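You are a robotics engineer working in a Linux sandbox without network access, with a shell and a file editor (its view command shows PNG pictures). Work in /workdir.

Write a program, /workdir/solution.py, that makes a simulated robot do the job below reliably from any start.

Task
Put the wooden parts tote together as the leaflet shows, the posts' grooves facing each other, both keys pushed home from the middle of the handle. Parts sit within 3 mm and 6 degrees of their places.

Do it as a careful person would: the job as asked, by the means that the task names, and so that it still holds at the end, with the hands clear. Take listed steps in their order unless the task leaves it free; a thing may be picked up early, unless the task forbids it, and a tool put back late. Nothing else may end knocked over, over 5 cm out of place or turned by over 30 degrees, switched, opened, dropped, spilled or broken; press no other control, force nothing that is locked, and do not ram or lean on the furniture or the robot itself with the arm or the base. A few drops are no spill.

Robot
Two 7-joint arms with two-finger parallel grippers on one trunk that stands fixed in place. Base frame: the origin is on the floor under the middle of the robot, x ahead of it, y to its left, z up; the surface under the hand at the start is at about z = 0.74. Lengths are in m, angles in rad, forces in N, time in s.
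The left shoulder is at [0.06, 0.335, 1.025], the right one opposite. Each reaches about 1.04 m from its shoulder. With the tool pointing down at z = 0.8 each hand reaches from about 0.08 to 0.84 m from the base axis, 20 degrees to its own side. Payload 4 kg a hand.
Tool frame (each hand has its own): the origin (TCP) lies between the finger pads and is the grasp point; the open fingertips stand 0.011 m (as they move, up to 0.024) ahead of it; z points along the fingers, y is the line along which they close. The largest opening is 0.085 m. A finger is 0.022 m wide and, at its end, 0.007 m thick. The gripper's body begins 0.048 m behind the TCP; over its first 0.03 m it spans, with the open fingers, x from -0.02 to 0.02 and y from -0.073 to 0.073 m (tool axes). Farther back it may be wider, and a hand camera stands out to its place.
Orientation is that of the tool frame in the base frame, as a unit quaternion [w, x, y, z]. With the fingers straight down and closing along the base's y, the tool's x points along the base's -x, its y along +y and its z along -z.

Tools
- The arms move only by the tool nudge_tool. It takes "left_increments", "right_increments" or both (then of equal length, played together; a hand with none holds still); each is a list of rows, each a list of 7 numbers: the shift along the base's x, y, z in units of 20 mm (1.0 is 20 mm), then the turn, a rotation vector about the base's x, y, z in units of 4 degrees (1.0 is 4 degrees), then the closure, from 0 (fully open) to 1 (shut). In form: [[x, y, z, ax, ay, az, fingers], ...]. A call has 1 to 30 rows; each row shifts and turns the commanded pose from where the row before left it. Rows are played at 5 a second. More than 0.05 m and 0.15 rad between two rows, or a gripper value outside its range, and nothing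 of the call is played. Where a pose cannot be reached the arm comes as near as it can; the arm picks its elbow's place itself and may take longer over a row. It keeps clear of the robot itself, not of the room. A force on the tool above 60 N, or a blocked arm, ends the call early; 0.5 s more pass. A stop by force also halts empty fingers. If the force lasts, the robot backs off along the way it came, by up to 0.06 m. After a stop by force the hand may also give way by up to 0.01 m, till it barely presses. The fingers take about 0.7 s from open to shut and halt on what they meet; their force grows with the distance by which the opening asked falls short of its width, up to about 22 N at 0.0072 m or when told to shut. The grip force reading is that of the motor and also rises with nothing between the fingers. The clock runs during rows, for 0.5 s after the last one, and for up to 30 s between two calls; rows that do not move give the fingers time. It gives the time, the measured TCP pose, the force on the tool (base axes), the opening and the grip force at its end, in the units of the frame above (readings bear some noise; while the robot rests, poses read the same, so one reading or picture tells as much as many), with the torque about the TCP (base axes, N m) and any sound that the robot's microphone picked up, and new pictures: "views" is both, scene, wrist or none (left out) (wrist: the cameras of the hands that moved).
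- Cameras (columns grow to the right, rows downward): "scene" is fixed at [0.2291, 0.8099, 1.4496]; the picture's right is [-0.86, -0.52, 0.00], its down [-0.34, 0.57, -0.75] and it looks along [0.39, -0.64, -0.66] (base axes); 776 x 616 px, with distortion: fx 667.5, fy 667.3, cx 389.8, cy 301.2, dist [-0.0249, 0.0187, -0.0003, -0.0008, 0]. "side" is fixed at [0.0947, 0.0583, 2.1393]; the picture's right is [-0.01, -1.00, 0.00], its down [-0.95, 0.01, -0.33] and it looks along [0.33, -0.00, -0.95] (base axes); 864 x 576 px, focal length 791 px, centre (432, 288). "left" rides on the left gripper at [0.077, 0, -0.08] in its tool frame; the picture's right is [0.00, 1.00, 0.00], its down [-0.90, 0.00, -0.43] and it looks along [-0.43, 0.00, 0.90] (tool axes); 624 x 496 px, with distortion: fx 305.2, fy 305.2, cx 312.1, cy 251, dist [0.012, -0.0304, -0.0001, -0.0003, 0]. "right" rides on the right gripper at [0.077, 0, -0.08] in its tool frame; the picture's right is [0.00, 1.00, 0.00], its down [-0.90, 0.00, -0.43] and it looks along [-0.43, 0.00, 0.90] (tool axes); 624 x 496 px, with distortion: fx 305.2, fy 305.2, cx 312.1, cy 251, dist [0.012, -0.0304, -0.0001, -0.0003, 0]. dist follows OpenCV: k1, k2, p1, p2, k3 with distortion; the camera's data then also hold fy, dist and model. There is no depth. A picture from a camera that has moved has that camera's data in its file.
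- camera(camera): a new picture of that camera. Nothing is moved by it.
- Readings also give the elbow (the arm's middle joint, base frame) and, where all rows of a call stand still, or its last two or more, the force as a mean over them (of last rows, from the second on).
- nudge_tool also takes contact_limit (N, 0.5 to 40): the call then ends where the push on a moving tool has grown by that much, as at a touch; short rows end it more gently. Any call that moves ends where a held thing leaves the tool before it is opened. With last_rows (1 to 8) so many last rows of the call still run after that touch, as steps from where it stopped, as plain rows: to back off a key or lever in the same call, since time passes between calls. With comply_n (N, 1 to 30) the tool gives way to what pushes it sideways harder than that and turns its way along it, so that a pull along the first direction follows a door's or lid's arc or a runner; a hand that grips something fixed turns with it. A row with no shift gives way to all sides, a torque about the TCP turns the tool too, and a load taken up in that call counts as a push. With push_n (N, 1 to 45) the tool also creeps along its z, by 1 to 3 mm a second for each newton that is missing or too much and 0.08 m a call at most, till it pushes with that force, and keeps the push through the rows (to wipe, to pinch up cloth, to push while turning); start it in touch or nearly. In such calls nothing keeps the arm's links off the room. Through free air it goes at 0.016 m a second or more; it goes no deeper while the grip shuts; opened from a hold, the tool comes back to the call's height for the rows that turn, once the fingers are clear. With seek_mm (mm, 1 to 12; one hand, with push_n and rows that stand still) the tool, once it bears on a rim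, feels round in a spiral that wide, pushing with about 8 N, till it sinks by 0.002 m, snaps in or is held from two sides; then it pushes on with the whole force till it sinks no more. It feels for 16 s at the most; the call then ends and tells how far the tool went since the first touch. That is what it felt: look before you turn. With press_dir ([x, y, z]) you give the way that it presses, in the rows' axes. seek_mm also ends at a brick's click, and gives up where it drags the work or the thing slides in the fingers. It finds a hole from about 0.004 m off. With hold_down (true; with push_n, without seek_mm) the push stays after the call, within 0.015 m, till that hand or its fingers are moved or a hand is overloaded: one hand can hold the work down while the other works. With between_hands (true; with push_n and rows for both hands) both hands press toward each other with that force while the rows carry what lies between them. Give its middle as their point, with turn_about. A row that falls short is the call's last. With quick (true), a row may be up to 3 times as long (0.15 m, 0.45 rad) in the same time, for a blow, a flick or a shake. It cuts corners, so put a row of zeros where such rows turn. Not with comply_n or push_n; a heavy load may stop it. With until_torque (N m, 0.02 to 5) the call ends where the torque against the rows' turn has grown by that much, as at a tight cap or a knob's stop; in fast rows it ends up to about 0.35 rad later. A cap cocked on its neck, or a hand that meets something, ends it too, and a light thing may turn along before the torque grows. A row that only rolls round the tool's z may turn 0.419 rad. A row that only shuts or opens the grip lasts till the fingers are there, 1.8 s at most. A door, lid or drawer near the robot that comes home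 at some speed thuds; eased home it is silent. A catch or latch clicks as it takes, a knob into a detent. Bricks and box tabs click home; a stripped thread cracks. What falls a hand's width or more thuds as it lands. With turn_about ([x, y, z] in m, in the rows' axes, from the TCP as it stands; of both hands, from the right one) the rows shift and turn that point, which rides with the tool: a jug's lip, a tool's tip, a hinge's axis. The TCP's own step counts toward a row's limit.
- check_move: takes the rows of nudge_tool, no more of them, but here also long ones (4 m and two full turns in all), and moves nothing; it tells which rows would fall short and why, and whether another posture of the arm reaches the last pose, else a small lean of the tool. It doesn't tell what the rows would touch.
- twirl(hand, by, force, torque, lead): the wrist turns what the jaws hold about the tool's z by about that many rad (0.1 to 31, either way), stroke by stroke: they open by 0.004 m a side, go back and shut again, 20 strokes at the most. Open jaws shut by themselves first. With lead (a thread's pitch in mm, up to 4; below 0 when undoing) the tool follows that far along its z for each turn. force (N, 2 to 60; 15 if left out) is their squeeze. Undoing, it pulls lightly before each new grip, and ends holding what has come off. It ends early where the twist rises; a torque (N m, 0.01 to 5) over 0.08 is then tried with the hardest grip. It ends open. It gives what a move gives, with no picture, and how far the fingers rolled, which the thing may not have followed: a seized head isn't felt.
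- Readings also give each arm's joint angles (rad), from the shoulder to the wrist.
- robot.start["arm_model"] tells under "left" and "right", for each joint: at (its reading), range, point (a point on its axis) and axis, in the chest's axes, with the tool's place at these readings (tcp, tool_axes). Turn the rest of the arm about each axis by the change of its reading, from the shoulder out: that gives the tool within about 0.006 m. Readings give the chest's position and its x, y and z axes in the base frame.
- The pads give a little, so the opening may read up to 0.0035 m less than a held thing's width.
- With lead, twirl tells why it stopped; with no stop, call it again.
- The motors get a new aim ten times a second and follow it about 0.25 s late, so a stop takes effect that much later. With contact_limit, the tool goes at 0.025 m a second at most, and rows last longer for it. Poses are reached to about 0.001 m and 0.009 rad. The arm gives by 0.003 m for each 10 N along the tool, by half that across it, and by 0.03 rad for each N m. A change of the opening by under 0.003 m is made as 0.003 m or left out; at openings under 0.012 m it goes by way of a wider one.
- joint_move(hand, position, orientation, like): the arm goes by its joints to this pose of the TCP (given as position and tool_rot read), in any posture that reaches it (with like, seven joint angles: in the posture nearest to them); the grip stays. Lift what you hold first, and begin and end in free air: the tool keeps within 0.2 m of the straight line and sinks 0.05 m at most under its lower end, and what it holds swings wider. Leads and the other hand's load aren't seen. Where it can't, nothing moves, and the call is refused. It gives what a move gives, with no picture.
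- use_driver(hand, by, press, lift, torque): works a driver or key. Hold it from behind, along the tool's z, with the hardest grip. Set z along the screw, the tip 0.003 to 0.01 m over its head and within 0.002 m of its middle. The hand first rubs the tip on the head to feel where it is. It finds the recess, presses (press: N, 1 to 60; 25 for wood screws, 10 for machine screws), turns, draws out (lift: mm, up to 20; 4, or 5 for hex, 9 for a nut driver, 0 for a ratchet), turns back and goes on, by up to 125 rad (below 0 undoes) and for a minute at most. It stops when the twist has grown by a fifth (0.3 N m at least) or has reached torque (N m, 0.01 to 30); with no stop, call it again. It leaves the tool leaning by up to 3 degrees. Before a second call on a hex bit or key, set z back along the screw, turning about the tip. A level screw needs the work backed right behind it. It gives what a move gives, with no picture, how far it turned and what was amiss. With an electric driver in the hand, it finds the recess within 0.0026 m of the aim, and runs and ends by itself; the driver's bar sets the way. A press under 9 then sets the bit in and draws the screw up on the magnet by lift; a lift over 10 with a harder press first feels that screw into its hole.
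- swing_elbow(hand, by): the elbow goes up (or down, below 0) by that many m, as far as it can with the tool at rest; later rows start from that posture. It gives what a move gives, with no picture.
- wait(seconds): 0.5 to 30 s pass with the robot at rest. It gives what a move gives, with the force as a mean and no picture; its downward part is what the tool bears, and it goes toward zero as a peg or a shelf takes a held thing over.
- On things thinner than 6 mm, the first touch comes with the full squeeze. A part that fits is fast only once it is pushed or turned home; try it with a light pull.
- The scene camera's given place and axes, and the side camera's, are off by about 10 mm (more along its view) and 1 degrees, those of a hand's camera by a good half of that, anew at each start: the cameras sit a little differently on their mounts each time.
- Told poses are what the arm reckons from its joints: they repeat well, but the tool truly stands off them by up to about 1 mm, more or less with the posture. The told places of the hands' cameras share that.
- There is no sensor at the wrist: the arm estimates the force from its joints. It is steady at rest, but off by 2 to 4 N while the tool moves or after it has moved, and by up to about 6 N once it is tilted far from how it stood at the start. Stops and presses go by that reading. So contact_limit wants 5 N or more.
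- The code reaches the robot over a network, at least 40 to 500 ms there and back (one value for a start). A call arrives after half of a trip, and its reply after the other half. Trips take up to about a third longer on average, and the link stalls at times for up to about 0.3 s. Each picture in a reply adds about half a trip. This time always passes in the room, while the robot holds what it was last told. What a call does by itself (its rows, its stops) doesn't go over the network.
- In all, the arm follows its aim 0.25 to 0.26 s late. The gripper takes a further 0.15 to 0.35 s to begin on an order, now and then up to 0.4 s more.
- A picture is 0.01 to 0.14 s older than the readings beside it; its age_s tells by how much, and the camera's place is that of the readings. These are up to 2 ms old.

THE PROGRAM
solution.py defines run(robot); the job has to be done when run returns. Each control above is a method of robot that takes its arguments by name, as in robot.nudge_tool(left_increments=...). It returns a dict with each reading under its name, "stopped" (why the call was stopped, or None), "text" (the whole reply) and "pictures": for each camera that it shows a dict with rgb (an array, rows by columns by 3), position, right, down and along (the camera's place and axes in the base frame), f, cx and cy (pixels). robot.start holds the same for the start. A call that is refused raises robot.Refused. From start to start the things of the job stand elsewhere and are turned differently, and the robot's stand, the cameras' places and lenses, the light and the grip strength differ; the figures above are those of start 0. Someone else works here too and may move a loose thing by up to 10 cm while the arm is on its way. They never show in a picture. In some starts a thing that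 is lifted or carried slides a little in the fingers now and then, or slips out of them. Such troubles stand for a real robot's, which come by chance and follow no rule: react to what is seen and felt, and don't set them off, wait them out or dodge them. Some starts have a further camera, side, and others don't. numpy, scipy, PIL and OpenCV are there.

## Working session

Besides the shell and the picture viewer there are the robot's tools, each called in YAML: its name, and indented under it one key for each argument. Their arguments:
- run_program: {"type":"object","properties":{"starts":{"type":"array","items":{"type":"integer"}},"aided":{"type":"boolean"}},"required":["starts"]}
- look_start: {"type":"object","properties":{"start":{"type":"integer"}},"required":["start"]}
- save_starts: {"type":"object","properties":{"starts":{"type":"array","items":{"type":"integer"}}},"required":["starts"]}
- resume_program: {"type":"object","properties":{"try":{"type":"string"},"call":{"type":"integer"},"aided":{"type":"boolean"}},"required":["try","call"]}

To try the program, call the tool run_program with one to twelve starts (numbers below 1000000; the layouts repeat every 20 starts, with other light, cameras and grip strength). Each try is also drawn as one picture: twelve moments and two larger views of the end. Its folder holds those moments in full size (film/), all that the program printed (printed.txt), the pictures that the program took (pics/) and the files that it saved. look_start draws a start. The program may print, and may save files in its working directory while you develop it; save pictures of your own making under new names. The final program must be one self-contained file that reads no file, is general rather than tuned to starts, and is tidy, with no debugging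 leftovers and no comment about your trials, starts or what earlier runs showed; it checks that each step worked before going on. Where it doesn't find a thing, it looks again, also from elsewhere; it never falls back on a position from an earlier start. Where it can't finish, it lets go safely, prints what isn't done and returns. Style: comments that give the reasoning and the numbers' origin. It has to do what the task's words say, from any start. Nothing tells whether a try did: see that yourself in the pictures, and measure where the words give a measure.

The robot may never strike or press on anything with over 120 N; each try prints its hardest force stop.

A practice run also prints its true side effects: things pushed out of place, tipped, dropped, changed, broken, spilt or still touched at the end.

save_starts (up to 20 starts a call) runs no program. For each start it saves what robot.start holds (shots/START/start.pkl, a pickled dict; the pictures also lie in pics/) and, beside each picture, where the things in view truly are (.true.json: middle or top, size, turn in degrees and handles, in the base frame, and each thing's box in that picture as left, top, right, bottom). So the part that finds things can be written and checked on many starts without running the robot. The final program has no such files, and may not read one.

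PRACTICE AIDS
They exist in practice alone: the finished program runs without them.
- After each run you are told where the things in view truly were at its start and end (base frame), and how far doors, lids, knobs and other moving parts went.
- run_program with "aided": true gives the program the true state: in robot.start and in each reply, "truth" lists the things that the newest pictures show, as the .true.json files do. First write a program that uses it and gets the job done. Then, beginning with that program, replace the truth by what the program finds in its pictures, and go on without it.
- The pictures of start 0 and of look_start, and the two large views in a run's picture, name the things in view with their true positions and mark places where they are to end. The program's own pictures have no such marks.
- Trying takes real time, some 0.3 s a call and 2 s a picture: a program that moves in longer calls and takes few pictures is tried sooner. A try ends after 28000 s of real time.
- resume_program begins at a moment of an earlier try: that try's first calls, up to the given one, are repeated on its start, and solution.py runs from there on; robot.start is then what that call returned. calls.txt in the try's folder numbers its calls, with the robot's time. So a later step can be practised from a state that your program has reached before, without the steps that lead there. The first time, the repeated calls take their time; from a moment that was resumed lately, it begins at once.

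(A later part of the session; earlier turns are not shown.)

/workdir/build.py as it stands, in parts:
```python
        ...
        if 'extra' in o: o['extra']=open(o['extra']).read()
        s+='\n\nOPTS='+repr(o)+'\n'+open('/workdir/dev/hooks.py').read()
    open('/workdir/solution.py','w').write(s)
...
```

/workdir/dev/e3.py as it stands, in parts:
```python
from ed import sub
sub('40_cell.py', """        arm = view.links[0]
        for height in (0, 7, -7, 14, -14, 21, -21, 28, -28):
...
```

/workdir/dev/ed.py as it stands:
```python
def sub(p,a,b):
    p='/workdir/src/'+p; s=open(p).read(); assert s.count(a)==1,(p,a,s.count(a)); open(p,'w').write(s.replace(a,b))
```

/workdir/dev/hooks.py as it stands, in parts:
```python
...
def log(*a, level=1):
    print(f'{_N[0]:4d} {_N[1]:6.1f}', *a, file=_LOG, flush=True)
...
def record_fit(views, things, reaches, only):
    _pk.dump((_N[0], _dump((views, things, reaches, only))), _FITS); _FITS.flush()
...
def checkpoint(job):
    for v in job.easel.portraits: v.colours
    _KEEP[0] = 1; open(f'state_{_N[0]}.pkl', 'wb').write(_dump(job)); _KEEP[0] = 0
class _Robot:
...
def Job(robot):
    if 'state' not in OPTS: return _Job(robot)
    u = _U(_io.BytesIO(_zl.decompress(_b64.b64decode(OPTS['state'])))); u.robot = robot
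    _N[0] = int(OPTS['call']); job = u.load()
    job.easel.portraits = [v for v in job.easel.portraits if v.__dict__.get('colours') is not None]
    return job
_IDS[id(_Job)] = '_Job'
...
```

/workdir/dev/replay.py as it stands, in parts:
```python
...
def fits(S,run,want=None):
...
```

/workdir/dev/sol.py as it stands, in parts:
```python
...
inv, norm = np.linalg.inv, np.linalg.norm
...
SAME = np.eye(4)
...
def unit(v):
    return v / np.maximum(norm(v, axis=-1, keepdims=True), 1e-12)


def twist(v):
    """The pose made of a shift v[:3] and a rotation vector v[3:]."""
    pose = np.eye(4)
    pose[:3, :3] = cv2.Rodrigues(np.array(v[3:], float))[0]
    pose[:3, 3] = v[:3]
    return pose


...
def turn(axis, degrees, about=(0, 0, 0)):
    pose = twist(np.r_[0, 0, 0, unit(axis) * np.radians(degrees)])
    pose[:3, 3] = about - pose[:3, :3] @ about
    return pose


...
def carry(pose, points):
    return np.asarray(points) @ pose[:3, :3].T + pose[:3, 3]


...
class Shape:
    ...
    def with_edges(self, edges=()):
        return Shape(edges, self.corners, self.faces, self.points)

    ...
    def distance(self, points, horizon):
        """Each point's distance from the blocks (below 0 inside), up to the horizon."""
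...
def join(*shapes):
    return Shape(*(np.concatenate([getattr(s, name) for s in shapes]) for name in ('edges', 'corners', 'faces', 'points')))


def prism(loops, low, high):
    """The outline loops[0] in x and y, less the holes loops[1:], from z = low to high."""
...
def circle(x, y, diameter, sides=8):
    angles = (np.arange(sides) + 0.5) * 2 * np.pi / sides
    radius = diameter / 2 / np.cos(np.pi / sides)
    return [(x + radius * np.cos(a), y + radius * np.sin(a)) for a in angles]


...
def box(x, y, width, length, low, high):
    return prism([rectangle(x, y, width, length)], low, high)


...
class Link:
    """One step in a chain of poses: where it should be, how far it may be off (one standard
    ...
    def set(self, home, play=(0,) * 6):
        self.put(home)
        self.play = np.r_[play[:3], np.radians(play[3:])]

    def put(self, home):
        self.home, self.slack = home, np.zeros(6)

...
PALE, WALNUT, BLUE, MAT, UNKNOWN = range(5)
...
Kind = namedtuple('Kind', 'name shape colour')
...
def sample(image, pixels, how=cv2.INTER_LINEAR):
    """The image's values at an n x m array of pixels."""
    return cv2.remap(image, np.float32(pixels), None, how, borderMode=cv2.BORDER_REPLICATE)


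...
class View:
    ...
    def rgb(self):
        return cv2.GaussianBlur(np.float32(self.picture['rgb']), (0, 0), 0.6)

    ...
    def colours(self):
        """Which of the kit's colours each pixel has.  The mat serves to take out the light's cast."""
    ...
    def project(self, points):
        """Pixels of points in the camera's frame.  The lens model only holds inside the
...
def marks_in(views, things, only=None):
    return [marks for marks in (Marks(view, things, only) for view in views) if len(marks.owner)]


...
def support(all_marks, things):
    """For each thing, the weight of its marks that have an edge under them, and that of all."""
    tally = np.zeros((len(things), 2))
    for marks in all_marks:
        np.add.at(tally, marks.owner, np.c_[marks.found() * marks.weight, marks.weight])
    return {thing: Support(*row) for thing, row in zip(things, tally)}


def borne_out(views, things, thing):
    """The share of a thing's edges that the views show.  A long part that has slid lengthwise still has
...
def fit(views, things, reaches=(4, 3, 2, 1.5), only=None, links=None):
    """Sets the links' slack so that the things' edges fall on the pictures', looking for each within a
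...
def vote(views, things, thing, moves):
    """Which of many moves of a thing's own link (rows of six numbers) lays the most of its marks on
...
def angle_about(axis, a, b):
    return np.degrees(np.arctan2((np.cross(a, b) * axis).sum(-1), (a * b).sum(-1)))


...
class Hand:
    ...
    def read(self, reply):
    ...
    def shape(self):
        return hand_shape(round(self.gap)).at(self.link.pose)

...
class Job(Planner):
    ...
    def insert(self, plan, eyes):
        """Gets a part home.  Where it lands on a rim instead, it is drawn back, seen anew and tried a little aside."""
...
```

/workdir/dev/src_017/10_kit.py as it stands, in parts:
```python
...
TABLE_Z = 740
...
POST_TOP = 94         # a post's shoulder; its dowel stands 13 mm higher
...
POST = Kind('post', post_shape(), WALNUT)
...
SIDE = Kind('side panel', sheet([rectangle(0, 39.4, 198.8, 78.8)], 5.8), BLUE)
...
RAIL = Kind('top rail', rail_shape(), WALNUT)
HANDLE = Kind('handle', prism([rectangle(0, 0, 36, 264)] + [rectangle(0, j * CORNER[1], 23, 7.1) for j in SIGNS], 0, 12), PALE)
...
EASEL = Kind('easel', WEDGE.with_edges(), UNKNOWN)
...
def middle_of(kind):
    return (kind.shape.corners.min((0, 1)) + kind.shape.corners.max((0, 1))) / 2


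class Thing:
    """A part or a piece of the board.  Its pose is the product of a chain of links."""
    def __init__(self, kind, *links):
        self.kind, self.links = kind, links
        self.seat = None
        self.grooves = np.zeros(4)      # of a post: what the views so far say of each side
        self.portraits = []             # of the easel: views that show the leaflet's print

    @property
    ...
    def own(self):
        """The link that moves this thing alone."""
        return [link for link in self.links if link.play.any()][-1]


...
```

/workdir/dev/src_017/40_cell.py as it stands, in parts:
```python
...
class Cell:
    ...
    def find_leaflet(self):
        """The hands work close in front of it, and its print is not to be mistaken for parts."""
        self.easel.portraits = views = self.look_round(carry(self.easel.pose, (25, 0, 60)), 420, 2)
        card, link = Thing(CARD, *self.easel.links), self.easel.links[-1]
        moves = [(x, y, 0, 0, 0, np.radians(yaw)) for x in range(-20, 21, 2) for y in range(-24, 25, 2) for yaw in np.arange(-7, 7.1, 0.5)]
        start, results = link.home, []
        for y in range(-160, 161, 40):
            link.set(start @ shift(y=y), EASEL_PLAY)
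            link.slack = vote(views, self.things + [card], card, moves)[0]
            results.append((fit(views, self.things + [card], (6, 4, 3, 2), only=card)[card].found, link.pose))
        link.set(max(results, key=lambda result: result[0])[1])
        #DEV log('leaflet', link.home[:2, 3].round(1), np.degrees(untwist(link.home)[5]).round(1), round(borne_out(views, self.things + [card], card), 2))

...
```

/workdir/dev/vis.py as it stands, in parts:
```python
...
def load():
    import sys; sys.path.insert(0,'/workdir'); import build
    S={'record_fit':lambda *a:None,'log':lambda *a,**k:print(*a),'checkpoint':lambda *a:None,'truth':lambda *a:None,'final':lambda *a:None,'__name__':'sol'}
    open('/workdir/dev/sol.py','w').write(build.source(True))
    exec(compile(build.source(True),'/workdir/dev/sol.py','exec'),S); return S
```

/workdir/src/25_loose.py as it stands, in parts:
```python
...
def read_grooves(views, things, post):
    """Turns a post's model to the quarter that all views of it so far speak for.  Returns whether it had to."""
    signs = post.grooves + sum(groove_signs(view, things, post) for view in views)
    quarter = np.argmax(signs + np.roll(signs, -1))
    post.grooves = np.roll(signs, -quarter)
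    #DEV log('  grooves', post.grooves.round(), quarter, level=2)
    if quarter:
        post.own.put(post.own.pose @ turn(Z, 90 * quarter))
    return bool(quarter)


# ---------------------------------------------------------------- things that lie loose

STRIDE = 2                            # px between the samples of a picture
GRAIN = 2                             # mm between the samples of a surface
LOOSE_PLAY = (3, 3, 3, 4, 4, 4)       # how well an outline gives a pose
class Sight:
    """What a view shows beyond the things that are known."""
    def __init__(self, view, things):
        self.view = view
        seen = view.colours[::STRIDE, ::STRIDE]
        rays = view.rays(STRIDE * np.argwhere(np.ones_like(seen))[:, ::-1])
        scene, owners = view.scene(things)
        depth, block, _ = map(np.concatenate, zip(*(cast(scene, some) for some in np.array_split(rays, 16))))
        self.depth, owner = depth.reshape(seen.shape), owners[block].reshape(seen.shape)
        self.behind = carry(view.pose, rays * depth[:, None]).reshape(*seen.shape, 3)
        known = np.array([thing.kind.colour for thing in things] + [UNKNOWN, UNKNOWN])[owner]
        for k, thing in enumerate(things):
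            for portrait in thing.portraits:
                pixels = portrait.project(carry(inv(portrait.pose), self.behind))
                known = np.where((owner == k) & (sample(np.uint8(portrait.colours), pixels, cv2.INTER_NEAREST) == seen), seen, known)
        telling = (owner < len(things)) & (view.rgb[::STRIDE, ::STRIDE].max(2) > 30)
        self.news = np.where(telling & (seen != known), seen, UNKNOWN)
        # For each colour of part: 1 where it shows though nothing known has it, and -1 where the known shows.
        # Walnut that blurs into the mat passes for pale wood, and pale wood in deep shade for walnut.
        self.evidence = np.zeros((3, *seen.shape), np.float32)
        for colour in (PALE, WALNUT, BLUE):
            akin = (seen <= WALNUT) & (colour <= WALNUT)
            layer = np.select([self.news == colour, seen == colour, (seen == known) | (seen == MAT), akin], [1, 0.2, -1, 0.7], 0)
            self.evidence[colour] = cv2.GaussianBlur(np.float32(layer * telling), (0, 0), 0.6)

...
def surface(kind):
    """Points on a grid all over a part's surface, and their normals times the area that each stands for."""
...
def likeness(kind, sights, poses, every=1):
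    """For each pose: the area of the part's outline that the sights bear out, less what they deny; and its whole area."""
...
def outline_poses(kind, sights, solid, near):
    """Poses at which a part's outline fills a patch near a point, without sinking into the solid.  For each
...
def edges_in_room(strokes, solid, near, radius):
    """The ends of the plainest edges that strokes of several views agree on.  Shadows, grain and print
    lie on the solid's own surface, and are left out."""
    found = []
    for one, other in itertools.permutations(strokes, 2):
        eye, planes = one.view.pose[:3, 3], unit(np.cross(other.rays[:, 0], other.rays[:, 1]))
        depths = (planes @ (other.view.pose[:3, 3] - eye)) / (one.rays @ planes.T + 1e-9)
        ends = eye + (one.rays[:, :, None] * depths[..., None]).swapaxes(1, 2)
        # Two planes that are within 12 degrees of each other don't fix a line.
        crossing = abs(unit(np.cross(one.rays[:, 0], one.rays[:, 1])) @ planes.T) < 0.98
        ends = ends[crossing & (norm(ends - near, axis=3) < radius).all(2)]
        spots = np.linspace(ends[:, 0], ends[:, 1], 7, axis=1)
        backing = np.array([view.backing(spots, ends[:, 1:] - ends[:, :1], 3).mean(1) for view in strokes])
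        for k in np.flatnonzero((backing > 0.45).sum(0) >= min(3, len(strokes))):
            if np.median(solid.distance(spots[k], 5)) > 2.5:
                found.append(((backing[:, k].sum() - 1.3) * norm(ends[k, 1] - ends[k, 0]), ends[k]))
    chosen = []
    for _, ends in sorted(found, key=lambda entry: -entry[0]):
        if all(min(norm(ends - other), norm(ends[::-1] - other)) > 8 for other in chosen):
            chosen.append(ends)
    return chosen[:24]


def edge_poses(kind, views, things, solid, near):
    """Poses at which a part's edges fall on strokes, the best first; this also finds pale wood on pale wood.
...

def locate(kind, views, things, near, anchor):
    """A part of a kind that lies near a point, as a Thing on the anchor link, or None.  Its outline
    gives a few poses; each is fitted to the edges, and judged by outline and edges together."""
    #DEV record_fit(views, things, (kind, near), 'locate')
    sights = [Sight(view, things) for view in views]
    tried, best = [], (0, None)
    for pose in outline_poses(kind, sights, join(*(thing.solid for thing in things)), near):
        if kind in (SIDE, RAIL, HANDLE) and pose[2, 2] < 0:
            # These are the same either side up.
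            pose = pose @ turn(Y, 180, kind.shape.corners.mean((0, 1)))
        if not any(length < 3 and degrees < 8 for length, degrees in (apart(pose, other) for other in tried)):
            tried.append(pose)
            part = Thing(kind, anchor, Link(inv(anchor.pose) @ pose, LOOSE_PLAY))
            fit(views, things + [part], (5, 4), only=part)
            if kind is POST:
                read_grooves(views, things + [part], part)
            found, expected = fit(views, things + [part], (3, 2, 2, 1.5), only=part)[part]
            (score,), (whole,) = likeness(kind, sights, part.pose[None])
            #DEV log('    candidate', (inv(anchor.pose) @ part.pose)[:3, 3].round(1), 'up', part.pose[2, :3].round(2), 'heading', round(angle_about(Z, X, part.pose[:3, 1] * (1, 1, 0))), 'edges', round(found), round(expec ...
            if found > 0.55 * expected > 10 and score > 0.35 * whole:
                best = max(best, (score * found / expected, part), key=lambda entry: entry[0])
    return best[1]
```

```bash
cd /workdir/dev && cat > /tmp/e.py <<'E'
import sys; sys.path.insert(0,'/workdir/dev')
from ed import sub
p='/workdir/src/25_loose.py'; s=open(p).read()
i=s.index('def locate(kind')
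s=s[:i]+'''def distinct(kind, poses):
    """The poses, less those at which a part fills about the same room as at an earlier one."""
    corners, earlier = kind.shape.corners.reshape(-1, 3), []
    for pose in poses:
        if all(tree.query(carry(pose, corners))[0].max() > 4 for tree in earlier):
            earlier.append(cKDTree(carry(pose, corners)))
            yield pose


def locate(kind, views, things, near, anchor, patch=True):
    """A part of a kind that lies near a point, as a Thing on the anchor link, or None.  Its edges give a few poses,
    and so does its outline if there is a patch of its colour at the point.  Each is fitted and then judged."""
    #DEV record_fit(views, things, (kind, near), 'locate')
    sights, solid = [Sight(view, things) for view in views], join(*(thing.solid for thing in things))
    poses = list(itertools.islice(distinct(kind, edge_poses(kind, views, things, solid, near)), 5))
    points, normals = surface(kind)
    best = 0, None
    for pose in distinct(kind, poses + (outline_poses(kind, sights, solid, near) if patch else [])):
        if kind in (SIDE, RAIL, HANDLE) and pose[2, 2] < 0:
            # These are the same either side up.
            pose = pose @ turn(Y, 180, middle_of(kind))
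        # A post's edges are the same end for end; its dowel has to tell.
        for flip in (SAME, turn(Y, 180, POST_TOP / 2 * Z))[:1 + (kind is POST)]:
            part = Thing(kind, anchor, Link(inv(anchor.pose) @ pose @ flip, LOOSE_PLAY))
            fit(views, things + [part], (5, 4), only=part)
            if kind is POST:
                read_grooves(views, things + [part], part)
            found, expected = fit(views, things + [part], (3, 2, 2, 1.5), only=part)[part]
            (score,), (whole,) = likeness(kind, sights, part.pose[None])
            sunk = GRAIN ** 2 * (solid.distance(carry(part.pose, points - 2.5 * unit(normals)), 1) < 0).sum()
            #DEV log('    candidate', carry(inv(anchor.pose) @ part.pose, middle_of(kind)).round(1), 'up', part.pose[2, :3].round(2), 'heading', round(angle_about(Z, X, part.pose[:3, 1] * (1, 1, 0))), 'edges', round(found), round(expected), 'outline', round(score), round(whole), 'sunk', sunk, level=2)
            #DEV CANDS.append((part.pose, found, expected, score, whole, sunk, len(poses))) if 'CANDS' in globals() else None
            if found > 0.55 * expected > 10 and score > 0.1 * whole:
                best = max(best, (found ** 2 / expected * (0.5 + score / whole) * np.exp(-sunk / 300), part), key=lambda entry: entry[0])
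    return best[1]
'''
open(p,'w').write(s)
sub('25_loose.py','''        for k, thing in enumerate(things):
            for portrait in thing.portraits:
                pixels = portrait.project(carry(inv(portrait.pose), self.behind))
                known = np.where((owner == k) & (sample(np.uint8(portrait.colours), pixels, cv2.INTER_NEAREST) == seen), seen, known)
        telling = (owner < len(things)) & (view.rgb[::STRIDE, ::STRIDE].max(2) > 30)
''','''        # The leaflet's print has all the parts' colours.
        plain = np.array([thing.kind is not EASEL for thing in things] + [False, True])[owner]
        telling = plain & (view.rgb[::STRIDE, ::STRIDE].max(2) > 30)
''')
sub('10_kit.py','''        self.portraits = []             # of the easel: views that show the leaflet's print
''','')
sub('40_cell.py','self.easel.portraits = views = ','views = ')
sub('25_loose.py','''    quarter = np.argmax(signs + np.roll(signs, -1))''','''    quarter = np.argmax(signs + np.roll(signs, -1))''')
sub('25_loose.py','''        post.own.put(post.own.pose @ turn(Z, 90 * quarter))''','''        post.links[-1].put(post.links[-1].pose @ turn(Z, 90 * quarter))''')
sub('25_loose.py','''        for k in np.flatnonzero((backing > 0.45).sum(0) >= min(3, len(strokes))):
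            if np.median(solid.distance(spots[k], 5)) > 2.5:''','''        for k in np.flatnonzero((backing > 0.45).sum(0) >= min(3, len(strokes))):
            if 2.5 < np.median(solid.distance(spots[k], 200)) < 200 and spots[k, :, 2].min() > TABLE_Z + 2:''')
h=open('/workdir/dev/hooks.py').read()
h=h.replace("    for v in job.easel.portraits: v.colours\n","").replace("    job.easel.portraits = [v for v in job.easel.portraits if v.__dict__.get('colours') is not None]\n","")
open('/workdir/dev/hooks.py','w').write(h)
E
python3 /tmp/e.py; sed -i 's/if 2.5 < np.median(solid.distance(spots\[k\], 200)) < 200 and spots/if np.median(solid.distance(spots[k], 5)) > 2.5 and spots/' ../src/25_loose.py
cat > m3.py <<'E'
"""m3.py part nparts: runs locate on the recorded set; stores candidates"""
import pickle,vis,replay,numpy as np,sys,time
S=vis.load(); S['log']=lambda *a,**k:None; S['CANDS']=C=[]; globals().update({k:v for k,v in S.items() if k[:2]!='__'})
NAMES={'post':'grooved post','end panel':'tall end panel','key':'handle key'}
cases=pickle.load(open('/tmp/set.pkl','rb')); i,m=int(sys.argv[1]),int(sys.argv[2]); res=[]
for idx,(run,n,typ,truth) in enumerate(cases):
    if idx%m!=i: continue
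    os_=[o for k,o in replay.fits(S,run,lambda k:k==n)]
    if typ=='locate':
        os_=[o for o in os_ if o[3]=='locate']
        if not os_: continue
        views,things,(kind,near),_=os_[-1]
    else:
        os_=[o for o in os_ if isinstance(o[3],Thing)]
        if not os_: continue
        views,things,_,only=max(os_,key=lambda o:len(o[0])); kind=only.kind; things=[t for t in things if t is not only]
        near=carry(things[0].links[0].pose,(0,0,50))
    kit=things[0].links[0]; C.clear(); t=time.time()
    part=locate(kind,views,things,near,kit,typ=='locate')
    tr=[np.array(x['centre'])*1000 for x in truth or [] if x['name']==NAMES.get(kind.name,kind.name)]
    err=lambda pose:min([norm(carry(pose,middle_of(kind))-c) for c in tr]+[999])
    res.append((idx,run,n,typ,kind.name,[(round(err(c[0]),1),*c[1:],c[0]) for c in C]))
    print(idx,run,n,typ,kind.name,'err',part and round(err(part.pose),1),'best',min([round(err(c[0]),1) for c in C]+[999]),'n',len(C),'t',round(time.time()-t),flush=True)
    pickle.dump(res,open(f'/tmp/res{i}.pkl','wb'))
E
(OMP_NUM_THREADS=1 python3 m3.py 0 2 > /tmp/m3_0.txt 2>&1 &); OMP_NUM_THREADS=1 timeout 570 python3 m3.py 1 2 > /tmp/m3_1.txt 2>&1; cat /tmp/m3_?.txt | sort -n | cut -c1-100 | head -120
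```

```text
0 014_start32 107 tote post err 999 best 999 n 10 t 3
1 015_start41 223 locate post err 13.3 best 1.2 n 32 t 10
2 015_start41 317 locate post err 1.9 best 1.9 n 32 t 10
3 015_start41 418 locate long divider err 0.7 best 0.7 n 10 t 6
4 015_start41 585 locate side panel err 1.5 best 1.4 n 7 t 6
5 015_start41 668 locate side panel err 1.7 best 1.6 n 6 t 6
6 015_start41 908 locate top rail err 2.2 best 1.7 n 14 t 6
7 015_start41 1016 locate handle err 999 best 999 n 15 t 8
8 015_start41 1117 locate handle err 999 best 999 n 10 t 6
9 015_start41 1182 locate key err 0.8 best 0.8 n 13 t 7
10 015_start41 1269 locate key err 0.5 best 0.5 n 12 t 7
11 015_start41 190 tote post err 1.5 best 1.5 n 10 t 4
12 015_start41 982 tote handle err 999 best 999 n 5 t 4
13 015_start42 671 locate end panel err 0.4 best 0.3 n 13 t 7
14 015_start42 744 locate short divider err 1.0 best 1.0 n 21 t 8
15 015_start42 908 locate side panel err 0.6 best 0.6 n 11 t 6
16 015_start42 1007 locate post err 1.0 best 0.6 n 34 t 9
17 015_start42 1092 locate side panel err 0.6 best 0.6 n 10 t 6
18 015_start42 1184 locate post err 0.7 best 0.7 n 34 t 10
19 015_start42 1265 locate post err 7.7 best 0.8 n 32 t 9
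20 015_start42 1350 locate short divider err 0.4 best 0.4 n 17 t 8
21 015_start42 1398 locate short divider err 0.4 best 0.4 n 17 t 7
22 015_start42 1435 locate post err 0.5 best 0.5 n 24 t 8
23 015_start42 1625 locate end panel err 1.5 best 0.7 n 11 t 7
24 015_start42 1829 locate side panel err 4.0 best 0.5 n 12 t 5
25 015_start42 1876 locate post err 13.8 best 0.9 n 30 t 9
26 015_start42 1938 locate post err 0.3 best 0.3 n 32 t 9
27 015_start42 2075 locate post err 20.9 best 0.4 n 26 t 10
28 015_start42 2304 locate post err 0.7 best 0.6 n 24 t 8
29 015_start42 350 tote end panel err None best 279.2 n 5 t 4
30 015_start42 886 tote side panel err 4.3 best 4.3 n 5 t 3
31 015_start44 391 locate side panel err 0.6 best 0.6 n 12 t 7
32 015_start44 410 locate side panel err 0.4 best 0.3 n 10 t 6
33 015_start44 480 locate side panel err 0.5 best 0.5 n 12 t 6
34 015_start44 807 locate top rail err 0.7 best 0.2 n 15 t 7
35 015_start44 899 locate key err 0.5 best 0.2 n 10 t 5
36 015_start44 1020 locate key err 1.1 best 0.7 n 11 t 6
37 015_start45 352 locate end panel err 0.7 best 0.7 n 7 t 9
38 015_start45 323 tote end panel err 1.1 best 0.7 n 5 t 5
39 015_start48 176 locate post err 0.7 best 0.7 n 28 t 10
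40 015_start48 233 locate short divider err 0.9 best 0.9 n 17 t 7
41 015_start48 153 tote post err 0.8 best 0.7 n 10 t 5
42 015_start52 406 locate side panel err 0.4 best 0.4 n 9 t 5
43 015_start52 502 locate side panel err 0.7 best 0.7 n 10 t 6
44 015_start52 740 locate top rail err 0.6 best 0.5 n 13 t 7
45 015_start52 864 locate top rail err 0.5 best 0.5 n 14 t 7
46 015_start52 1075 locate end panel err 0.4 best 0.4 n 11 t 6
47 015_start52 1129 locate side panel err 3.6 best 1.2 n 10 t 6
48 015_start52 1182 locate post err 0.7 best 0.7 n 26 t 8
49 015_start52 1770 locate top rail err 0.9 best 0.9 n 14 t 7
50 015_start52 1815 locate side panel err 0.9 best 0.9 n 10 t 6
51 015_start52 1857 locate post err 12.5 best 0.4 n 22 t 8
52 015_start52 1903 locate post err 15.2 best 0.7 n 30 t 10
53 015_start52 1968 locate end panel err 0.6 best 0.6 n 13 t 8
54 015_start52 2072 locate post err 1.3 best 1.3 n 22 t 8
55 015_start52 833 tote top rail err 1.3 best 0.8 n 5 t 3
56 015_start53 236 locate post err 0.5 best 0.5 n 26 t 9
57 015_start53 594 locate short divider err 0.7 best 0.7 n 10 t 8
58 015_start53 774 locate top rail err 0.8 best 0.8 n 15 t 6
59 015_start53 876 locate post err 12.9 best 0.3 n 26 t 9
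60 015_start53 1063 locate side panel err 1.4 best 0.5 n 13 t 6
61 015_start53 1114 locate side panel err 2.1 best 0.8 n 12 t 6
62 015_start53 1168 locate post err 0.5 best 0.5 n 26 t 8
63 015_start53 1415 locate post err 12.9 best 0.6 n 34 t 9
64 015_start53 1456 locate handle err 999 best 999 n 11 t 7
65 015_start53 1511 locate post err 0.9 best 0.8 n 32 t 11
66 015_start53 1685 locate side panel err 3.6 best 0.2 n 14 t 7
67 015_start53 1832 locate post err 0.6 best 0.6 n 34 t 11
68 015_start53 1913 locate post err 0.7 best 0.7 n 32 t 10
69 015_start53 1980 locate post err 0.7 best 0.7 n 34 t 10
70 015_start53 218 tote post err 1.2 best 0.7 n 10 t 5
71 015_start53 758 tote top rail err 12.1 best 2.5 n 5 t 3
72 015_start57 234 locate post err 0.5 best 0.5 n 26 t 9
73 015_start57 255 locate post err 29.7 best 4.0 n 12 t 7
74 015_start57 348 locate post err 4.9 best 0.7 n 22 t 8
75 015_start57 374 locate post err 0.5 best 0.5 n 20 t 8
76 015_start57 463 locate post err 0.8 best 0.4 n 26 t 10
77 015_start57 561 locate post err 1.0 best 0.7 n 26 t 8
78 015_start57 634 locate post err 1.0 best 1.0 n 26 t 10
79 015_start57 693 locate short divider err 0.2 best 0.2 n 8 t 6
80 015_start57 420 tote post err 10.8 best 2.1 n 10 t 4
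81 015_start58 342 locate end panel err 0.9 best 0.9 n 10 t 6
82 015_start58 485 locate side panel err 0.9 best 0.8 n 7 t 5
83 015_start58 827 locate top rail err 1.4 best 1.2 n 10 t 6
84 015_start58 1003 locate end panel err 1.3 best 1.3 n 12 t 8
85 015_start58 1072 locate side panel err 0.9 best 0.8 n 13 t 6
86 015_start58 1121 locate side panel err 1.6 best 1.2 n 15 t 6
87 015_start58 1171 locate post err 13.4 best 0.5 n 28 t 9
88 015_start58 2200 locate top rail err 33.5 best 18.4 n 15 t 5
89 015_start58 2248 locate post err 0.4 best 0.4 n 22 t 7
90 015_start58 2451 locate side panel err 3.7 best 2.2 n 9 t 5
91 015_start58 2666 locate handle err 999 best 999 n 11 t 7
92 015_start58 2693 locate post err 1.4 best 0.7 n 22 t 7
93 015_start58 2922 locate post err 1.6 best 1.6 n 16 t 7
94 015_start58 2988 locate post err 1.0 best 1.0 n 26 t 8
95 015_start58 798 tote top rail err 17.6 best 1.7 n 5 t 3
96 017_start40 195 locate post err 13.9 best 1.4 n 16 t 6
97 017_start40 325 locate post err 0.3 best 0.3 n 28 t 9
98 017_start40 389 locate post err 0.9 best 0.6 n 22 t 8
99 017_start40 666 locate side panel err 0.7 best 0.7 n 17 t 7
100 017_start40 1118 locate short divider err 0.5 best 0.5 n 15 t 8
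101 017_start40 171 tote post err None best 200.9 n 10 t 3
102 017_start40 368 tote post err 13.5 best 2.9 n 10 t 5
103 017_start40 638 tote side panel err None best 179.5 n 5 t 3
104 017_start40 817 tote short divider err 40.8 best 40.3 n 5 t 4
105 017_start40 1154 tote short divider err 999 best 999 n 5 t 4
106 017_start45 149 locate post err 1.3 best 1.3 n 30 t 10
107 017_start45 306 locate post err 0.8 best 0.8 n 30 t 9
108 017_start45 123 tote post err None best 274.6 n 10 t 4
109 017_start48 184 locate post err 11.4 best 3.1 n 32 t 10
110 017_start48 321 locate post err 0.8 best 0.8 n 26 t 9
111 017_start48 161 tote post err 0.9 best 0.9 n 10 t 4
112 017_start48 444 tote end panel err 999 best 999 n 5 t 6
113 017_start49 265 tote long divider err 999 best 999 n 5 t 4
114 017_start50 210 locate post err 1.0 best 1.0 n 32 t 9
115 017_start52 256 tote long divider err 999 best 999 n 5 t 4
116 017_start53 288 locate long divider err 11.1 best 11.1 n 9 t 5
117 017_start53 345 locate long divider err 1.0 best 0.9 n 12 t 7
118 017_start53 473 locate end panel err 0.4 best 0.4 n 8 t 7
119 017_start53 593 locate end panel err None best 21.6 n 17 t 6
```

```bash
cd /workdir/dev && sleep 60; cat /tmp/m3_?.txt | sort -n | cut -c1-100 | tail -25; cat > m4.py <<'E'
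import pickle,vis,replay,numpy as np,sys,time
S=vis.load(); S['log']=lambda *a,**k:None; globals().update({k:v for k,v in S.items() if k[:2]!='__'})
res=sorted(pickle.load(open('/tmp/res0.pkl','rb'))+pickle.load(open('/tmp/res1.pkl','rb')),key=lambda r:r[0])
DOWEL=Kind('dowel',join(box(0,0,21.8,21.8,0,POST_TOP).with_edges(),prism([circle(0,0,8,16)],POST_TOP,107)),WALNUT)
for idx,run,n,typ,name,C in res:
    if name!='post' or min(c[0] for c in C)>3: continue
    os_=[o for k,o in replay.fits(S,run,lambda k:k==n)]
    if typ=='locate': views,things,_,_=[o for o in os_ if o[3]=='locate'][-1]
    else:
        views,things,_,only=max([o for o in os_ if isinstance(o[3],Thing)],key=lambda o:len(o[0])); things=[t for t in things if t is not only]
    good=max((c for c in C if c[0]<3),key=lambda c:c[1]**2/c[2]); out=[]
    sights=[Sight(v,things) for v in views]
    for f in (SAME,turn(Y,180,47*Z)):
        d=Thing(DOWEL,Link(good[-1]@f)); s=support(marks_in(views,things+[d],d),things+[d])[d]
        sc,wh=likeness(POST,sights,(good[-1]@f)[None])
        out.append(f'{s.found:5.1f}/{s.expected:5.1f} {sc[0]/wh[0]:.2f}')
    print(idx,typ,round(good[1]),round(good[2]),'up',good[-1][2,2].round(1),' | '.join(out),flush=True)
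E
python3 m4.py
```

```text
119 017_start53 593 locate end panel err None best 21.6 n 17 t 6
120 017_start53 645 locate end panel err 1.5 best 0.1 n 8 t 7
121 017_start53 715 locate end panel err 0.2 best 0.2 n 9 t 7
122 017_start53 443 tote end panel err 1.2 best 0.7 n 5 t 4
123 017_start57 251 locate post err 0.3 best 0.2 n 22 t 9
124 017_start57 353 locate post err 0.2 best 0.2 n 26 t 8
125 017_start57 211 tote post err 0.4 best 0.4 n 10 t 5
126 017_start58 252 locate post err 14.2 best 1.4 n 30 t 9
127 017_start58 377 locate long divider err 0.5 best 0.5 n 14 t 8
128 017_start58 897 locate end panel err 0.5 best 0.5 n 15 t 6
129 017_start58 1284 locate end panel err 0.7 best 0.6 n 12 t 7
130 017_start58 1527 locate end panel err 0.7 best 0.7 n 13 t 7
131 017_start58 1761 locate end panel err 1.0 best 1.0 n 14 t 7
132 017_start58 223 tote post err 1.1 best 1.1 n 10 t 4
133 017_start58 338 tote long divider err 0.6 best 0.6 n 5 t 4
134 017_start59 179 locate post err 0.8 best 0.8 n 26 t 8
135 017_start59 629 locate long divider err 0.2 best 0.2 n 12 t 7
136 017_start59 710 locate end panel err 1.3 best 1.3 n 9 t 6
137 017_start59 988 locate short divider err 0.9 best 0.9 n 12 t 6
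138 017_start59 1256 locate top rail err 1.6 best 1.5 n 16 t 6
139 017_start59 1362 locate key err 0.5 best 0.4 n 10 t 6
140 017_start59 1387 locate key err 0.7 best 0.5 n 9 t 6
141 017_start59 337 tote long divider err 0.3 best 0.3 n 5 t 5
142 017_start59 961 tote short divider err 194.7 best 194.7 n 5 t 4
143 017_start59 1336 tote handle err 999 best 999 n 5 t 4
1 locate 274 356 up -0.0  18.3/ 39.4 0.84 |   5.9/ 36.8 0.81
2 locate 392 463 up -0.0  20.5/ 44.2 0.91 |   5.0/ 44.5 0.87
11 tote 248 297 up -0.0  10.3/ 16.8 0.82 |   7.7/ 54.8 0.75
16 locate 394 437 up -0.2  24.1/ 34.9 0.75 |   0.5/ 31.6 0.77
18 locate 354 513 up -0.3  14.3/ 37.2 0.83 |   5.8/ 50.6 0.80
19 locate 397 488 up -0.0  34.9/ 57.4 0.62 |   2.4/ 34.3 0.51
22 locate 325 455 up -0.0  12.2/ 25.1 0.75 |   4.2/ 50.0 0.72
25 locate 281 372 up -0.0  12.4/ 21.3 0.61 |   7.1/ 62.6 0.56
26 locate 340 359 up -0.1  14.8/ 38.5 0.86 |   9.3/ 36.3 0.85
27 locate 437 477 up -0.8   1.9/ 13.6 0.76 |   5.3/ 54.7 0.74
28 locate 386 485 up -0.8   1.6/ 15.2 0.78 |  16.4/ 68.6 0.75
39 locate 327 364 up -0.0  17.2/ 54.8 0.90 |   2.5/ 41.9 0.90
41 tote 208 220 up 0.0  16.2/ 57.3 0.90 |   1.1/ 25.2 0.90
48 locate 398 459 up -0.0  25.3/ 41.5 0.81 |   6.0/ 40.1 0.79
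51 locate 192 218 up 0.0   3.0/ 16.0 0.71 |  19.5/ 78.1 0.64
52 locate 322 359 up -0.5   1.3/  7.5 0.94 |   6.4/ 42.1 0.93
54 locate 247 287 up 1.0  26.1/ 46.7 0.62 |   0.0/  0.0 0.63
56 locate 254 274 up 0.0  21.3/ 35.6 0.88 |   7.7/ 43.2 0.89
59 locate 440 529 up -0.1   4.6/ 15.8 0.90 |   9.1/ 58.3 0.88
62 locate 451 493 up -0.1  14.9/ 39.9 0.92 |  10.2/ 42.7 0.90
63 locate 454 507 up 0.0  15.3/ 27.8 0.86 |   9.2/ 55.9 0.83
65 locate 465 546 up -0.3  10.7/ 32.6 0.89 |   7.7/ 54.5 0.86
67 locate 455 526 up -0.3  13.4/ 36.1 0.94 |   6.1/ 61.7 0.92
68 locate 481 553 up -0.3  20.7/ 36.7 0.94 |   5.9/ 53.8 0.92
69 locate 370 433 up -0.3  29.7/ 43.3 0.92 |   2.1/ 40.2 0.91
70 tote 217 256 up 0.0  13.5/ 34.9 0.86 |   2.5/ 30.7 0.86
72 locate 250 295 up 0.9  25.7/ 38.5 0.55 |   0.0/  0.0 0.53
74 locate 268 340 up -0.0  23.7/ 62.4 0.61 |   2.2/ 30.3 0.60
75 locate 222 254 up 0.9  25.3/ 31.2 0.62 |   0.0/  0.0 0.68
76 locate 420 444 up 0.8  27.8/ 49.4 0.83 |   0.1/  6.3 0.82
77 locate 334 359 up 0.8  25.1/ 50.4 0.78 |   0.3/  2.9 0.79
78 locate 417 440 up 0.8  36.5/ 64.3 0.82 |   0.1/  5.8 0.82
80 tote 47 92 up 0.8  18.1/ 25.3 0.43 |   0.1/  2.0 0.48
87 locate 331 362 up 0.0  38.0/ 53.9 0.85 |   5.8/ 38.1 0.82
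89 locate 443 500 up -0.0  28.7/ 40.4 0.81 |   1.2/ 39.7 0.77
92 locate 318 378 up 0.0  20.0/ 37.7 0.86 |   2.7/ 54.4 0.83
93 locate 314 361 up -0.0  30.8/ 47.9 0.83 |  13.9/ 38.9 0.79
94 locate 411 534 up -0.0  14.5/ 39.9 0.85 |  12.6/ 58.0 0.83
96 locate 210 267 up -0.0  18.0/ 45.0 0.85 |   1.3/ 31.3 0.85
97 locate 251 275 up 0.0  21.7/ 39.9 0.85 |   3.2/ 36.9 0.84
98 locate 293 328 up -0.0  15.1/ 15.7 0.92 |  20.3/ 95.7 0.90
102 tote 142 282 up 0.0   8.5/ 29.6 0.84 |   7.8/ 38.5 0.85
106 locate 244 308 up -0.0  22.6/ 32.6 0.58 |   2.3/ 49.1 0.55
107 locate 338 418 up -0.0  28.2/ 37.4 0.49 |   1.9/ 59.2 0.44
110 locate 253 286 up 0.9  22.8/ 48.1 0.80 |   0.0/  0.0 0.76
111 tote 198 222 up 0.9  27.5/ 47.5 0.80 |   0.0/  0.0 0.78
114 locate 260 308 up 1.0   7.8/ 23.6 0.70 |   0.0/  0.0 0.71
123 locate 283 320 up 1.0  18.0/ 33.1 0.72 |   0.0/  0.0 0.72
124 locate 234 256 up 1.0  23.8/ 41.2 0.76 |   0.0/  0.0 0.75
125 tote 174 199 up 1.0  16.5/ 39.3 0.71 |   0.0/  0.0 0.70
126 locate 206 235 up 0.0   2.7/ 31.0 0.89 |   8.8/ 49.9 0.89
132 tote 163 204 up -0.0   6.9/ 42.3 0.88 |   1.1/ 17.7 0.89
134 locate 448 544 up 0.0  23.3/ 53.7 0.87 |   0.0/ 30.4 0.85
```

```bash
cd /workdir/dev && cat > m5.py <<'E'
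import pickle,sys,numpy as np
np.set_printoptions(suppress=True,legacy='1.25')
res=sorted(pickle.load(open('/tmp/res0.pkl','rb'))+pickle.load(open('/tmp/res1.pkl','rb')),key=lambda r:r[0])
for idx,run,n,typ,name,C in res:
    if str(idx) in sys.argv:
        print(idx,run,n,typ,name)
        for c in sorted(C,key=lambda c:-c[1]**2/max(c[2],1))[:4]: print('   err',c[0],'edges',round(c[1]),round(c[2]),round(c[1]/max(c[2],1),2),'outline',round(c[3]/max(c[4],1),2),'sunk',c[5],c[-1][:3,3].round(),c[-1][2,:3].round(2))
E
python3 m5.py 142 88 116 119 73 104 24 47 66 90 71 95 30 29 101 103 108 0 115 113 105
```

```text
0 014_start32 107 tote post
   err 999 edges 131 150 0.87 outline 0.4 sunk 612 [625. 175. 852.] [-0. -0. -1.]
   err 999 edges 124 143 0.87 outline 0.4 sunk 0 [625. 176. 758.] [-0. -0.  1.]
   err 999 edges 142 211 0.67 outline 0.13 sunk 840 [617. 176. 759.] [0. 0. 1.]
   err 999 edges 110 173 0.63 outline 0.27 sunk 1124 [618. 176. 853.] [-0.03  0.   -1.  ]
24 015_start42 1829 locate side panel
   err 0.5 edges 491 597 0.82 outline 0.94 sunk 4964 [736. -59. 745.] [-0.96 -0.02  0.27]
   err 0.5 edges 492 600 0.82 outline 0.94 sunk 4972 [736. -59. 745.] [0.96 0.02 0.27]
   err 0.5 edges 491 598 0.82 outline 0.94 sunk 4968 [736. -59. 745.] [-0.96 -0.02  0.27]
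   err 0.5 edges 490 598 0.82 outline 0.94 sunk 4964 [736. -59. 745.] [-0.96 -0.02  0.27]
29 015_start42 350 tote end panel
   err 279.7 edges 47 108 0.43 outline -0.36 sunk 25820 [309.  88. 700.] [-0.66  0.72  0.22]
   err 284.3 edges 45 114 0.39 outline -0.4 sunk 25876 [309.  98. 700.] [-0.66  0.72  0.22]
   err 279.2 edges 43 109 0.4 outline 0.91 sunk 20996 [311. 100. 709.] [ 0.6  -0.78  0.2 ]
   err 291.4 edges 27 63 0.43 outline -0.29 sunk 27800 [314. -44. 702.] [-0.63 -0.78  0.07]
30 015_start42 886 tote side panel
   err 9.9 edges 191 218 0.87 outline -0.06 sunk 18360 [645. -28. 776.] [0.26 0.01 0.97]
   err 9.8 edges 187 212 0.88 outline -0.06 sunk 18524 [645. -29. 776.] [0.26 0.01 0.97]
   err 8.3 edges 156 171 0.91 outline -0.07 sunk 19160 [641. -29. 775.] [-0.22 -0.01  0.98]
   err 4.3 edges 152 165 0.92 outline 0.2 sunk 9524 [617. -28. 773.] [ 0.09 -0.    1.  ]
47 015_start52 1129 locate side panel
   err 1.2 edges 540 671 0.8 outline 0.95 sunk 1988 [500.  58. 783.] [1.   0.01 0.01]
   err 1.2 edges 539 671 0.8 outline 0.97 sunk 1992 [500.  58. 783.] [-1.   -0.01  0.01]
   err 1.2 edges 539 671 0.8 outline 0.96 sunk 1988 [421.  60. 783.] [-1.    0.01 -0.01]
   err 1.2 edges 539 670 0.8 outline 0.96 sunk 1992 [421.  60. 783.] [-1.    0.01 -0.01]
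66 015_start53 1685 locate side panel
   err 0.5 edges 626 665 0.94 outline 0.95 sunk 328 [640.  13. 745.] [-0.9  -0.01  0.44]
   err 0.5 edges 627 667 0.94 outline 0.95 sunk 328 [640.  13. 745.] [0.9  0.01 0.44]
   err 0.5 edges 627 667 0.94 outline 0.96 sunk 344 [640.  13. 745.] [0.9  0.01 0.44]
   err 0.4 edges 625 665 0.94 outline 0.95 sunk 336 [640.  13. 745.] [-0.9  -0.01  0.44]
71 015_start53 758 tote top rail
   err 12.1 edges 328 403 0.81 outline 0.91 sunk 0 [587.  68. 756.] [-0.05  0.01  1.  ]
   err 11.9 edges 305 376 0.81 outline 0.91 sunk 0 [587.  68. 756.] [-0.02  0.01  1.  ]
   err 2.8 edges 291 351 0.83 outline 0.92 sunk 0 [586.  55. 756.] [ 0.05 -0.01  1.  ]
   err 2.6 edges 277 331 0.84 outline 0.93 sunk 0 [585.  55. 756.] [ 0.02 -0.01  1.  ]
73 015_start57 255 locate post
   err 16.2 edges 128 159 0.8 outline 0.56 sunk 1252 [ 333. -261.  844.] [-0.19  0.15 -0.97]
   err 7.9 edges 89 121 0.73 outline 0.59 sunk 748 [ 332. -284.  753.] [0.19 0.15 0.97]
   err 16.3 edges 78 110 0.71 outline 0.55 sunk 1244 [ 333. -261.  844.] [-0.19  0.16 -0.97]
   err 8.3 edges 76 107 0.71 outline 0.58 sunk 748 [ 332. -284.  753.] [0.19 0.16 0.97]
88 015_start58 2200 locate top rail
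   err 65.8 edges 347 645 0.54 outline 0.44 sunk 2396 [592. 222. 778.] [0.04 0.07 1.  ]
   err 33.5 edges 315 572 0.55 outline 0.68 sunk 2364 [589. 123. 785.] [ 0.03 -0.07  1.  ]
   err 34.7 edges 294 535 0.55 outline 0.67 sunk 2380 [589. 122. 785.] [-0.   -0.07  1.  ]
   err 34.7 edges 291 535 0.54 outline 0.67 sunk 2380 [589. 122. 785.] [-0.01 -0.07  1.  ]
90 015_start58 2451 locate side panel
   err 2.2 edges 343 490 0.7 outline 0.7 sunk 4808 [449. 172. 768.] [-1.    0.01 -0.01]
   err 2.2 edges 341 490 0.69 outline 0.7 sunk 4808 [449. 172. 768.] [-1.    0.01 -0.01]
   err 2.2 edges 340 491 0.69 outline 0.73 sunk 4812 [370. 168. 767.] [1.   0.01 0.01]
   err 2.2 edges 339 490 0.69 outline 0.81 sunk 4812 [370. 168. 767.] [-1.   -0.01  0.01]
95 015_start58 798 tote top rail
   err 17.6 edges 349 431 0.81 outline 0.66 sunk 3212 [575.  52. 853.] [-0.03  0.    1.  ]
   err 1.7 edges 294 325 0.91 outline 0.75 sunk 3952 [575.  69. 853.] [-0.  0.  1.]
   err 1.7 edges 294 325 0.91 outline 0.75 sunk 3952 [575.  69. 853.] [-0.  0.  1.]
   err 20.5 edges 276 353 0.78 outline 0.57 sunk 3240 [575.  50. 853.] [0. 0. 1.]
101 017_start40 171 tote post
   err 204.8 edges 37 72 0.51 outline 0.0 sunk 6780 [840.  67. 756.] [-0.85  0.02  0.52]
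   err 201.5 edges 37 74 0.5 outline 0.0 sunk 6324 [835.  69. 755.] [-0.82 -0.11  0.56]
   err 212.6 edges 46 117 0.39 outline 0.0 sunk 5968 [768.   9. 803.] [-0.32 -0.89 -0.32]
   err 202.8 edges 36 73 0.49 outline 0.0 sunk 6732 [840.  70. 756.] [-0.84 -0.16  0.52]
103 017_start40 638 tote side panel
   err 231.6 edges 96 355 0.27 outline -0.77 sunk 0 [571.  11. 950.] [-0.74  0.62  0.27]
   err 179.5 edges 124 660 0.19 outline -0.13 sunk 272 [646.  17. 926.] [ 0.71 -0.65  0.28]
   err 205.2 edges 31 58 0.54 outline -0.21 sunk 256 [655.  -3. 948.] [-0.69  0.62  0.37]
   err 233.9 edges 55 347 0.16 outline -0.84 sunk 0 [571.   5. 948.] [ 0.71 -0.65  0.28]
104 017_start40 817 tote short divider
   err 41.3 edges 188 207 0.91 outline 0.4 sunk 64 [595.  69. 820.] [-0.   -0.61  0.79]
   err 40.8 edges 184 203 0.91 outline 0.4 sunk 56 [595.  69. 819.] [-0.   -0.61  0.79]
   err 41.2 edges 185 205 0.9 outline 0.4 sunk 60 [595.  69. 820.] [-0.   -0.61  0.79]
   err 41.3 edges 184 203 0.9 outline 0.38 sunk 60 [595.  69. 820.] [0.   0.61 0.79]
105 017_start40 1154 tote short divider
   err 999 edges 194 213 0.91 outline 0.29 sunk 0 [602. 142. 833.] [ 0.95 -0.16  0.26]
   err 999 edges 192 213 0.9 outline 0.29 sunk 0 [602. 142. 833.] [ 0.95 -0.16  0.26]
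   err 999 edges 192 212 0.91 outline 0.31 sunk 0 [602. 142. 833.] [-0.95  0.16  0.26]
   err 999 edges 191 212 0.9 outline 0.29 sunk 0 [602. 142. 833.] [ 0.95 -0.16  0.26]
108 017_start45 123 tote post
   err 309.5 edges 65 111 0.58 outline 0.0 sunk 9112 [747.   2. 795.] [-0.46 -0.85 -0.26]
   err 281.6 edges 67 142 0.47 outline 0.0 sunk 8904 [752.  40. 809.] [-0.53 -0.79 -0.3 ]
   err 300.2 edges 56 109 0.51 outline 0.0 sunk 8300 [728. -88. 776.] [ 0.49 -0.85  0.2 ]
   err 274.6 edges 61 132 0.46 outline 0.0 sunk 9012 [739. -51. 780.] [-0.8  -0.52  0.29]
113 017_start49 265 tote long divider
   err 999 edges 237 302 0.78 outline 0.26 sunk 0 [521.  40. 772.] [ 0. -0.  1.]
   err 999 edges 237 302 0.78 outline 0.26 sunk 0 [521.  40. 772.] [ 0. -0.  1.]
   err 999 edges 205 313 0.65 outline 0.25 sunk 0 [517.  39. 772.] [0.06 0.   1.  ]
   err 999 edges 200 306 0.66 outline 0.25 sunk 0 [517.  39. 772.] [0.06 0.   1.  ]
115 017_start52 256 tote long divider
   err 999 edges 193 218 0.88 outline 0.18 sunk 0 [568.  74. 775.] [-1.  0.  0.]
   err 999 edges 190 216 0.88 outline 0.18 sunk 0 [568.  74. 775.] [-1.  0.  0.]
   err 999 edges 189 215 0.88 outline 0.18 sunk 0 [568.  74. 775.] [-1.  0.  0.]
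   err 999 edges 181 208 0.87 outline 0.18 sunk 0 [568.  74. 775.] [ 1. -0.  0.]
116 017_start53 288 locate long divider
   err 11.1 edges 184 232 0.79 outline 0.83 sunk 2588 [606. 239. 765.] [ 0.99 -0.08 -0.1 ]
   err 15.8 edges 121 189 0.64 outline 0.8 sunk 4776 [608. 257. 763.] [ 0.99  0.1  -0.06]
   err 196.1 edges 137 351 0.39 outline -0.12 sunk 0 [442. 278. 901.] [-0.75 -0.58 -0.32]
   err 201.2 edges 154 477 0.32 outline -0.09 sunk 0 [461. 211. 949.] [-0.97  0.15  0.2 ]
119 017_start53 593 locate end panel
   err 97.8 edges 282 515 0.55 outline 0.78 sunk 0 [725. 178. 908.] [-0.51  0.28 -0.81]
   err 51.2 edges 292 596 0.49 outline 0.48 sunk 936 [628. 127. 759.] [ 0.73 -0.27  0.63]
   err 105.3 edges 290 730 0.4 outline 0.35 sunk 0 [678. 206. 834.] [ 0.48 -0.84  0.26]
   err 32.5 edges 203 569 0.36 outline 0.31 sunk 0 [623. 156. 795.] [-0.2  -0.98  0.02]
142 017_start59 961 tote short divider
   err 244.7 edges 159 298 0.53 outline -0.34 sunk 0 [430.  55. 890.] [ 0.41  0.   -0.91]
   err 261.9 edges 158 299 0.53 outline -0.32 sunk 0 [430.  77. 891.] [ 0.41  0.   -0.91]
   err 293.1 edges 131 284 0.46 outline -0.34 sunk 0 [430. 114. 891.] [ 0.41  0.01 -0.91]
   err 197.5 edges 59 132 0.45 outline 0.15 sunk 1476 [547.  60. 775.] [ 0.88 -0.01  0.48]
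```

```bash
cd /workdir/dev && cat > /tmp/e.py <<'E'
import sys; sys.path.insert(0,'/workdir/dev')
from ed import sub
p='/workdir/src/25_loose.py'; s=open(p).read()
i=s.index('def locate(kind')
s=s[:i]+'''def settle(part, views, things, solid):
    """Fits a guess at a part's pose to the views."""
    fit(views, things + [part], (5, 4), only=part)
    # A fit would leave a long part too far along itself, or a panel off by its thickness.
    slides = np.concatenate([np.outer(np.arange(-24, 25), np.r_[axis, 0, 0, 0]) for axis in (X, Y, Z)])
    part.own.put(part.own.pose @ twist(vote(views, things + [part], part, slides)[0]))
    fit(views, things + [part], (3, 2), only=part)
    if part.kind is POST:
        flips = SAME, turn(Y, 180, POST_TOP / 2 * Z)
        part.own.put(part.own.pose @ max(flips, key=lambda flip: dowel_sign(views, things, solid, part.pose @ flip)))
        read_grooves(views, things + [part], part)
    fit(views, things + [part], (2, 1.5), only=part)


def locate(kind, views, things, near, anchor, patch=True):
    """A part of a kind that lies near a point, as a Thing on the anchor link, or None.  Its edges give a few poses,
    and so does its outline if there is a patch of its colour at the point.  Each is fitted and then judged."""
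    #DEV record_fit(views, things, (kind, near), 'locate')
    sights, solid = [Sight(view, things) for view in views], join(*(thing.solid for thing in things))
    poses = list(itertools.islice(distinct(kind, edge_poses(kind, views, things, solid, near)), 5))
    points, normals = surface(kind)
    best = 0, None
    for pose in distinct(kind, poses + (outline_poses(kind, sights, solid, near) if patch else [])):
        if kind in (SIDE, RAIL, HANDLE) and pose[2, 2] < 0:
            # These are the same either side up.
            pose = pose @ turn(Y, 180, middle_of(kind))
        part = Thing(kind, anchor, Link(inv(anchor.pose) @ pose, LOOSE_PLAY))
        settle(part, views, things, solid)
        found = support(marks_in(views, things + [part], part), things + [part])[part].found
        share = borne_out(views, things + [part], part)
        (score,), (whole,) = likeness(kind, sights, part.pose[None])
        sunk = (solid.distance(carry(part.pose, points - 2.5 * unit(normals)), 1) < 0).mean()
        #DEV log('    candidate', carry(inv(anchor.pose) @ part.pose, middle_of(kind)).round(1), 'up', part.pose[2, :3].round(2), 'heading', round(angle_about(Z, X, part.pose[:3, 1] * (1, 1, 0))), 'edges', round(found), round(share, 2), 'outline', round(score / (whole + 1), 2), 'sunk', round(sunk, 2), level=2)
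        #DEV CANDS.append((part.pose, found, share, score, whole, sunk, len(poses))) if 'CANDS' in globals() else None
        if found > 25 and share > 0.55 and score > 0.1 * whole and sunk < 0.25:
            best = max(best, (found * share ** 3 * (1 + score / whole) * (1 - 3 * sunk), part), key=lambda entry: entry[0])
    return best[1]
'''
open(p,'w').write(s)
sub('25_loose.py','''

# ---------------------------------------------------------------- things that lie loose
''','''

def dowel_sign(views, things, solid, pose):
    """How much speaks for a post's dowel being where a pose has it; the rest of a post is the same end for end.
    About a third of any marks find some edge by chance."""
    shaft = Thing(Kind('shaft', box(0, 0, 21.8, 21.8, 0, POST_TOP).with_edges(), WALNUT), Link(pose))
    dowel = Thing(Kind('dowel', prism([circle(0, 0, 8, 16)], POST_TOP, 107), PALE), Link(pose))
    scene = things + [shaft, dowel]
    found, expected = support(marks_in(views, scene, dowel), scene)[dowel]
    return found - expected / 3 - 20 * (solid.distance(carry(pose, [(0, 0, 103)]), 1)[0] < 0)


# ---------------------------------------------------------------- things that lie loose
''')
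E
python3 /tmp/e.py; (OMP_NUM_THREADS=1 python3 m3.py 0 2 > /tmp/m3_0.txt 2>&1 &); (OMP_NUM_THREADS=1 python3 m3.py 1 2 > /tmp/m3_1.txt 2>&1 &) ; sleep 20; cat /tmp/m3_?.txt
```

```text
0 014_start32 107 tote post err 999 best 999 n 5 t 3
2 015_start41 317 locate post err 1.9 best 1.9 n 16 t 9
1 015_start41 223 locate post err 1.5 best 1.5 n 16 t 10
```

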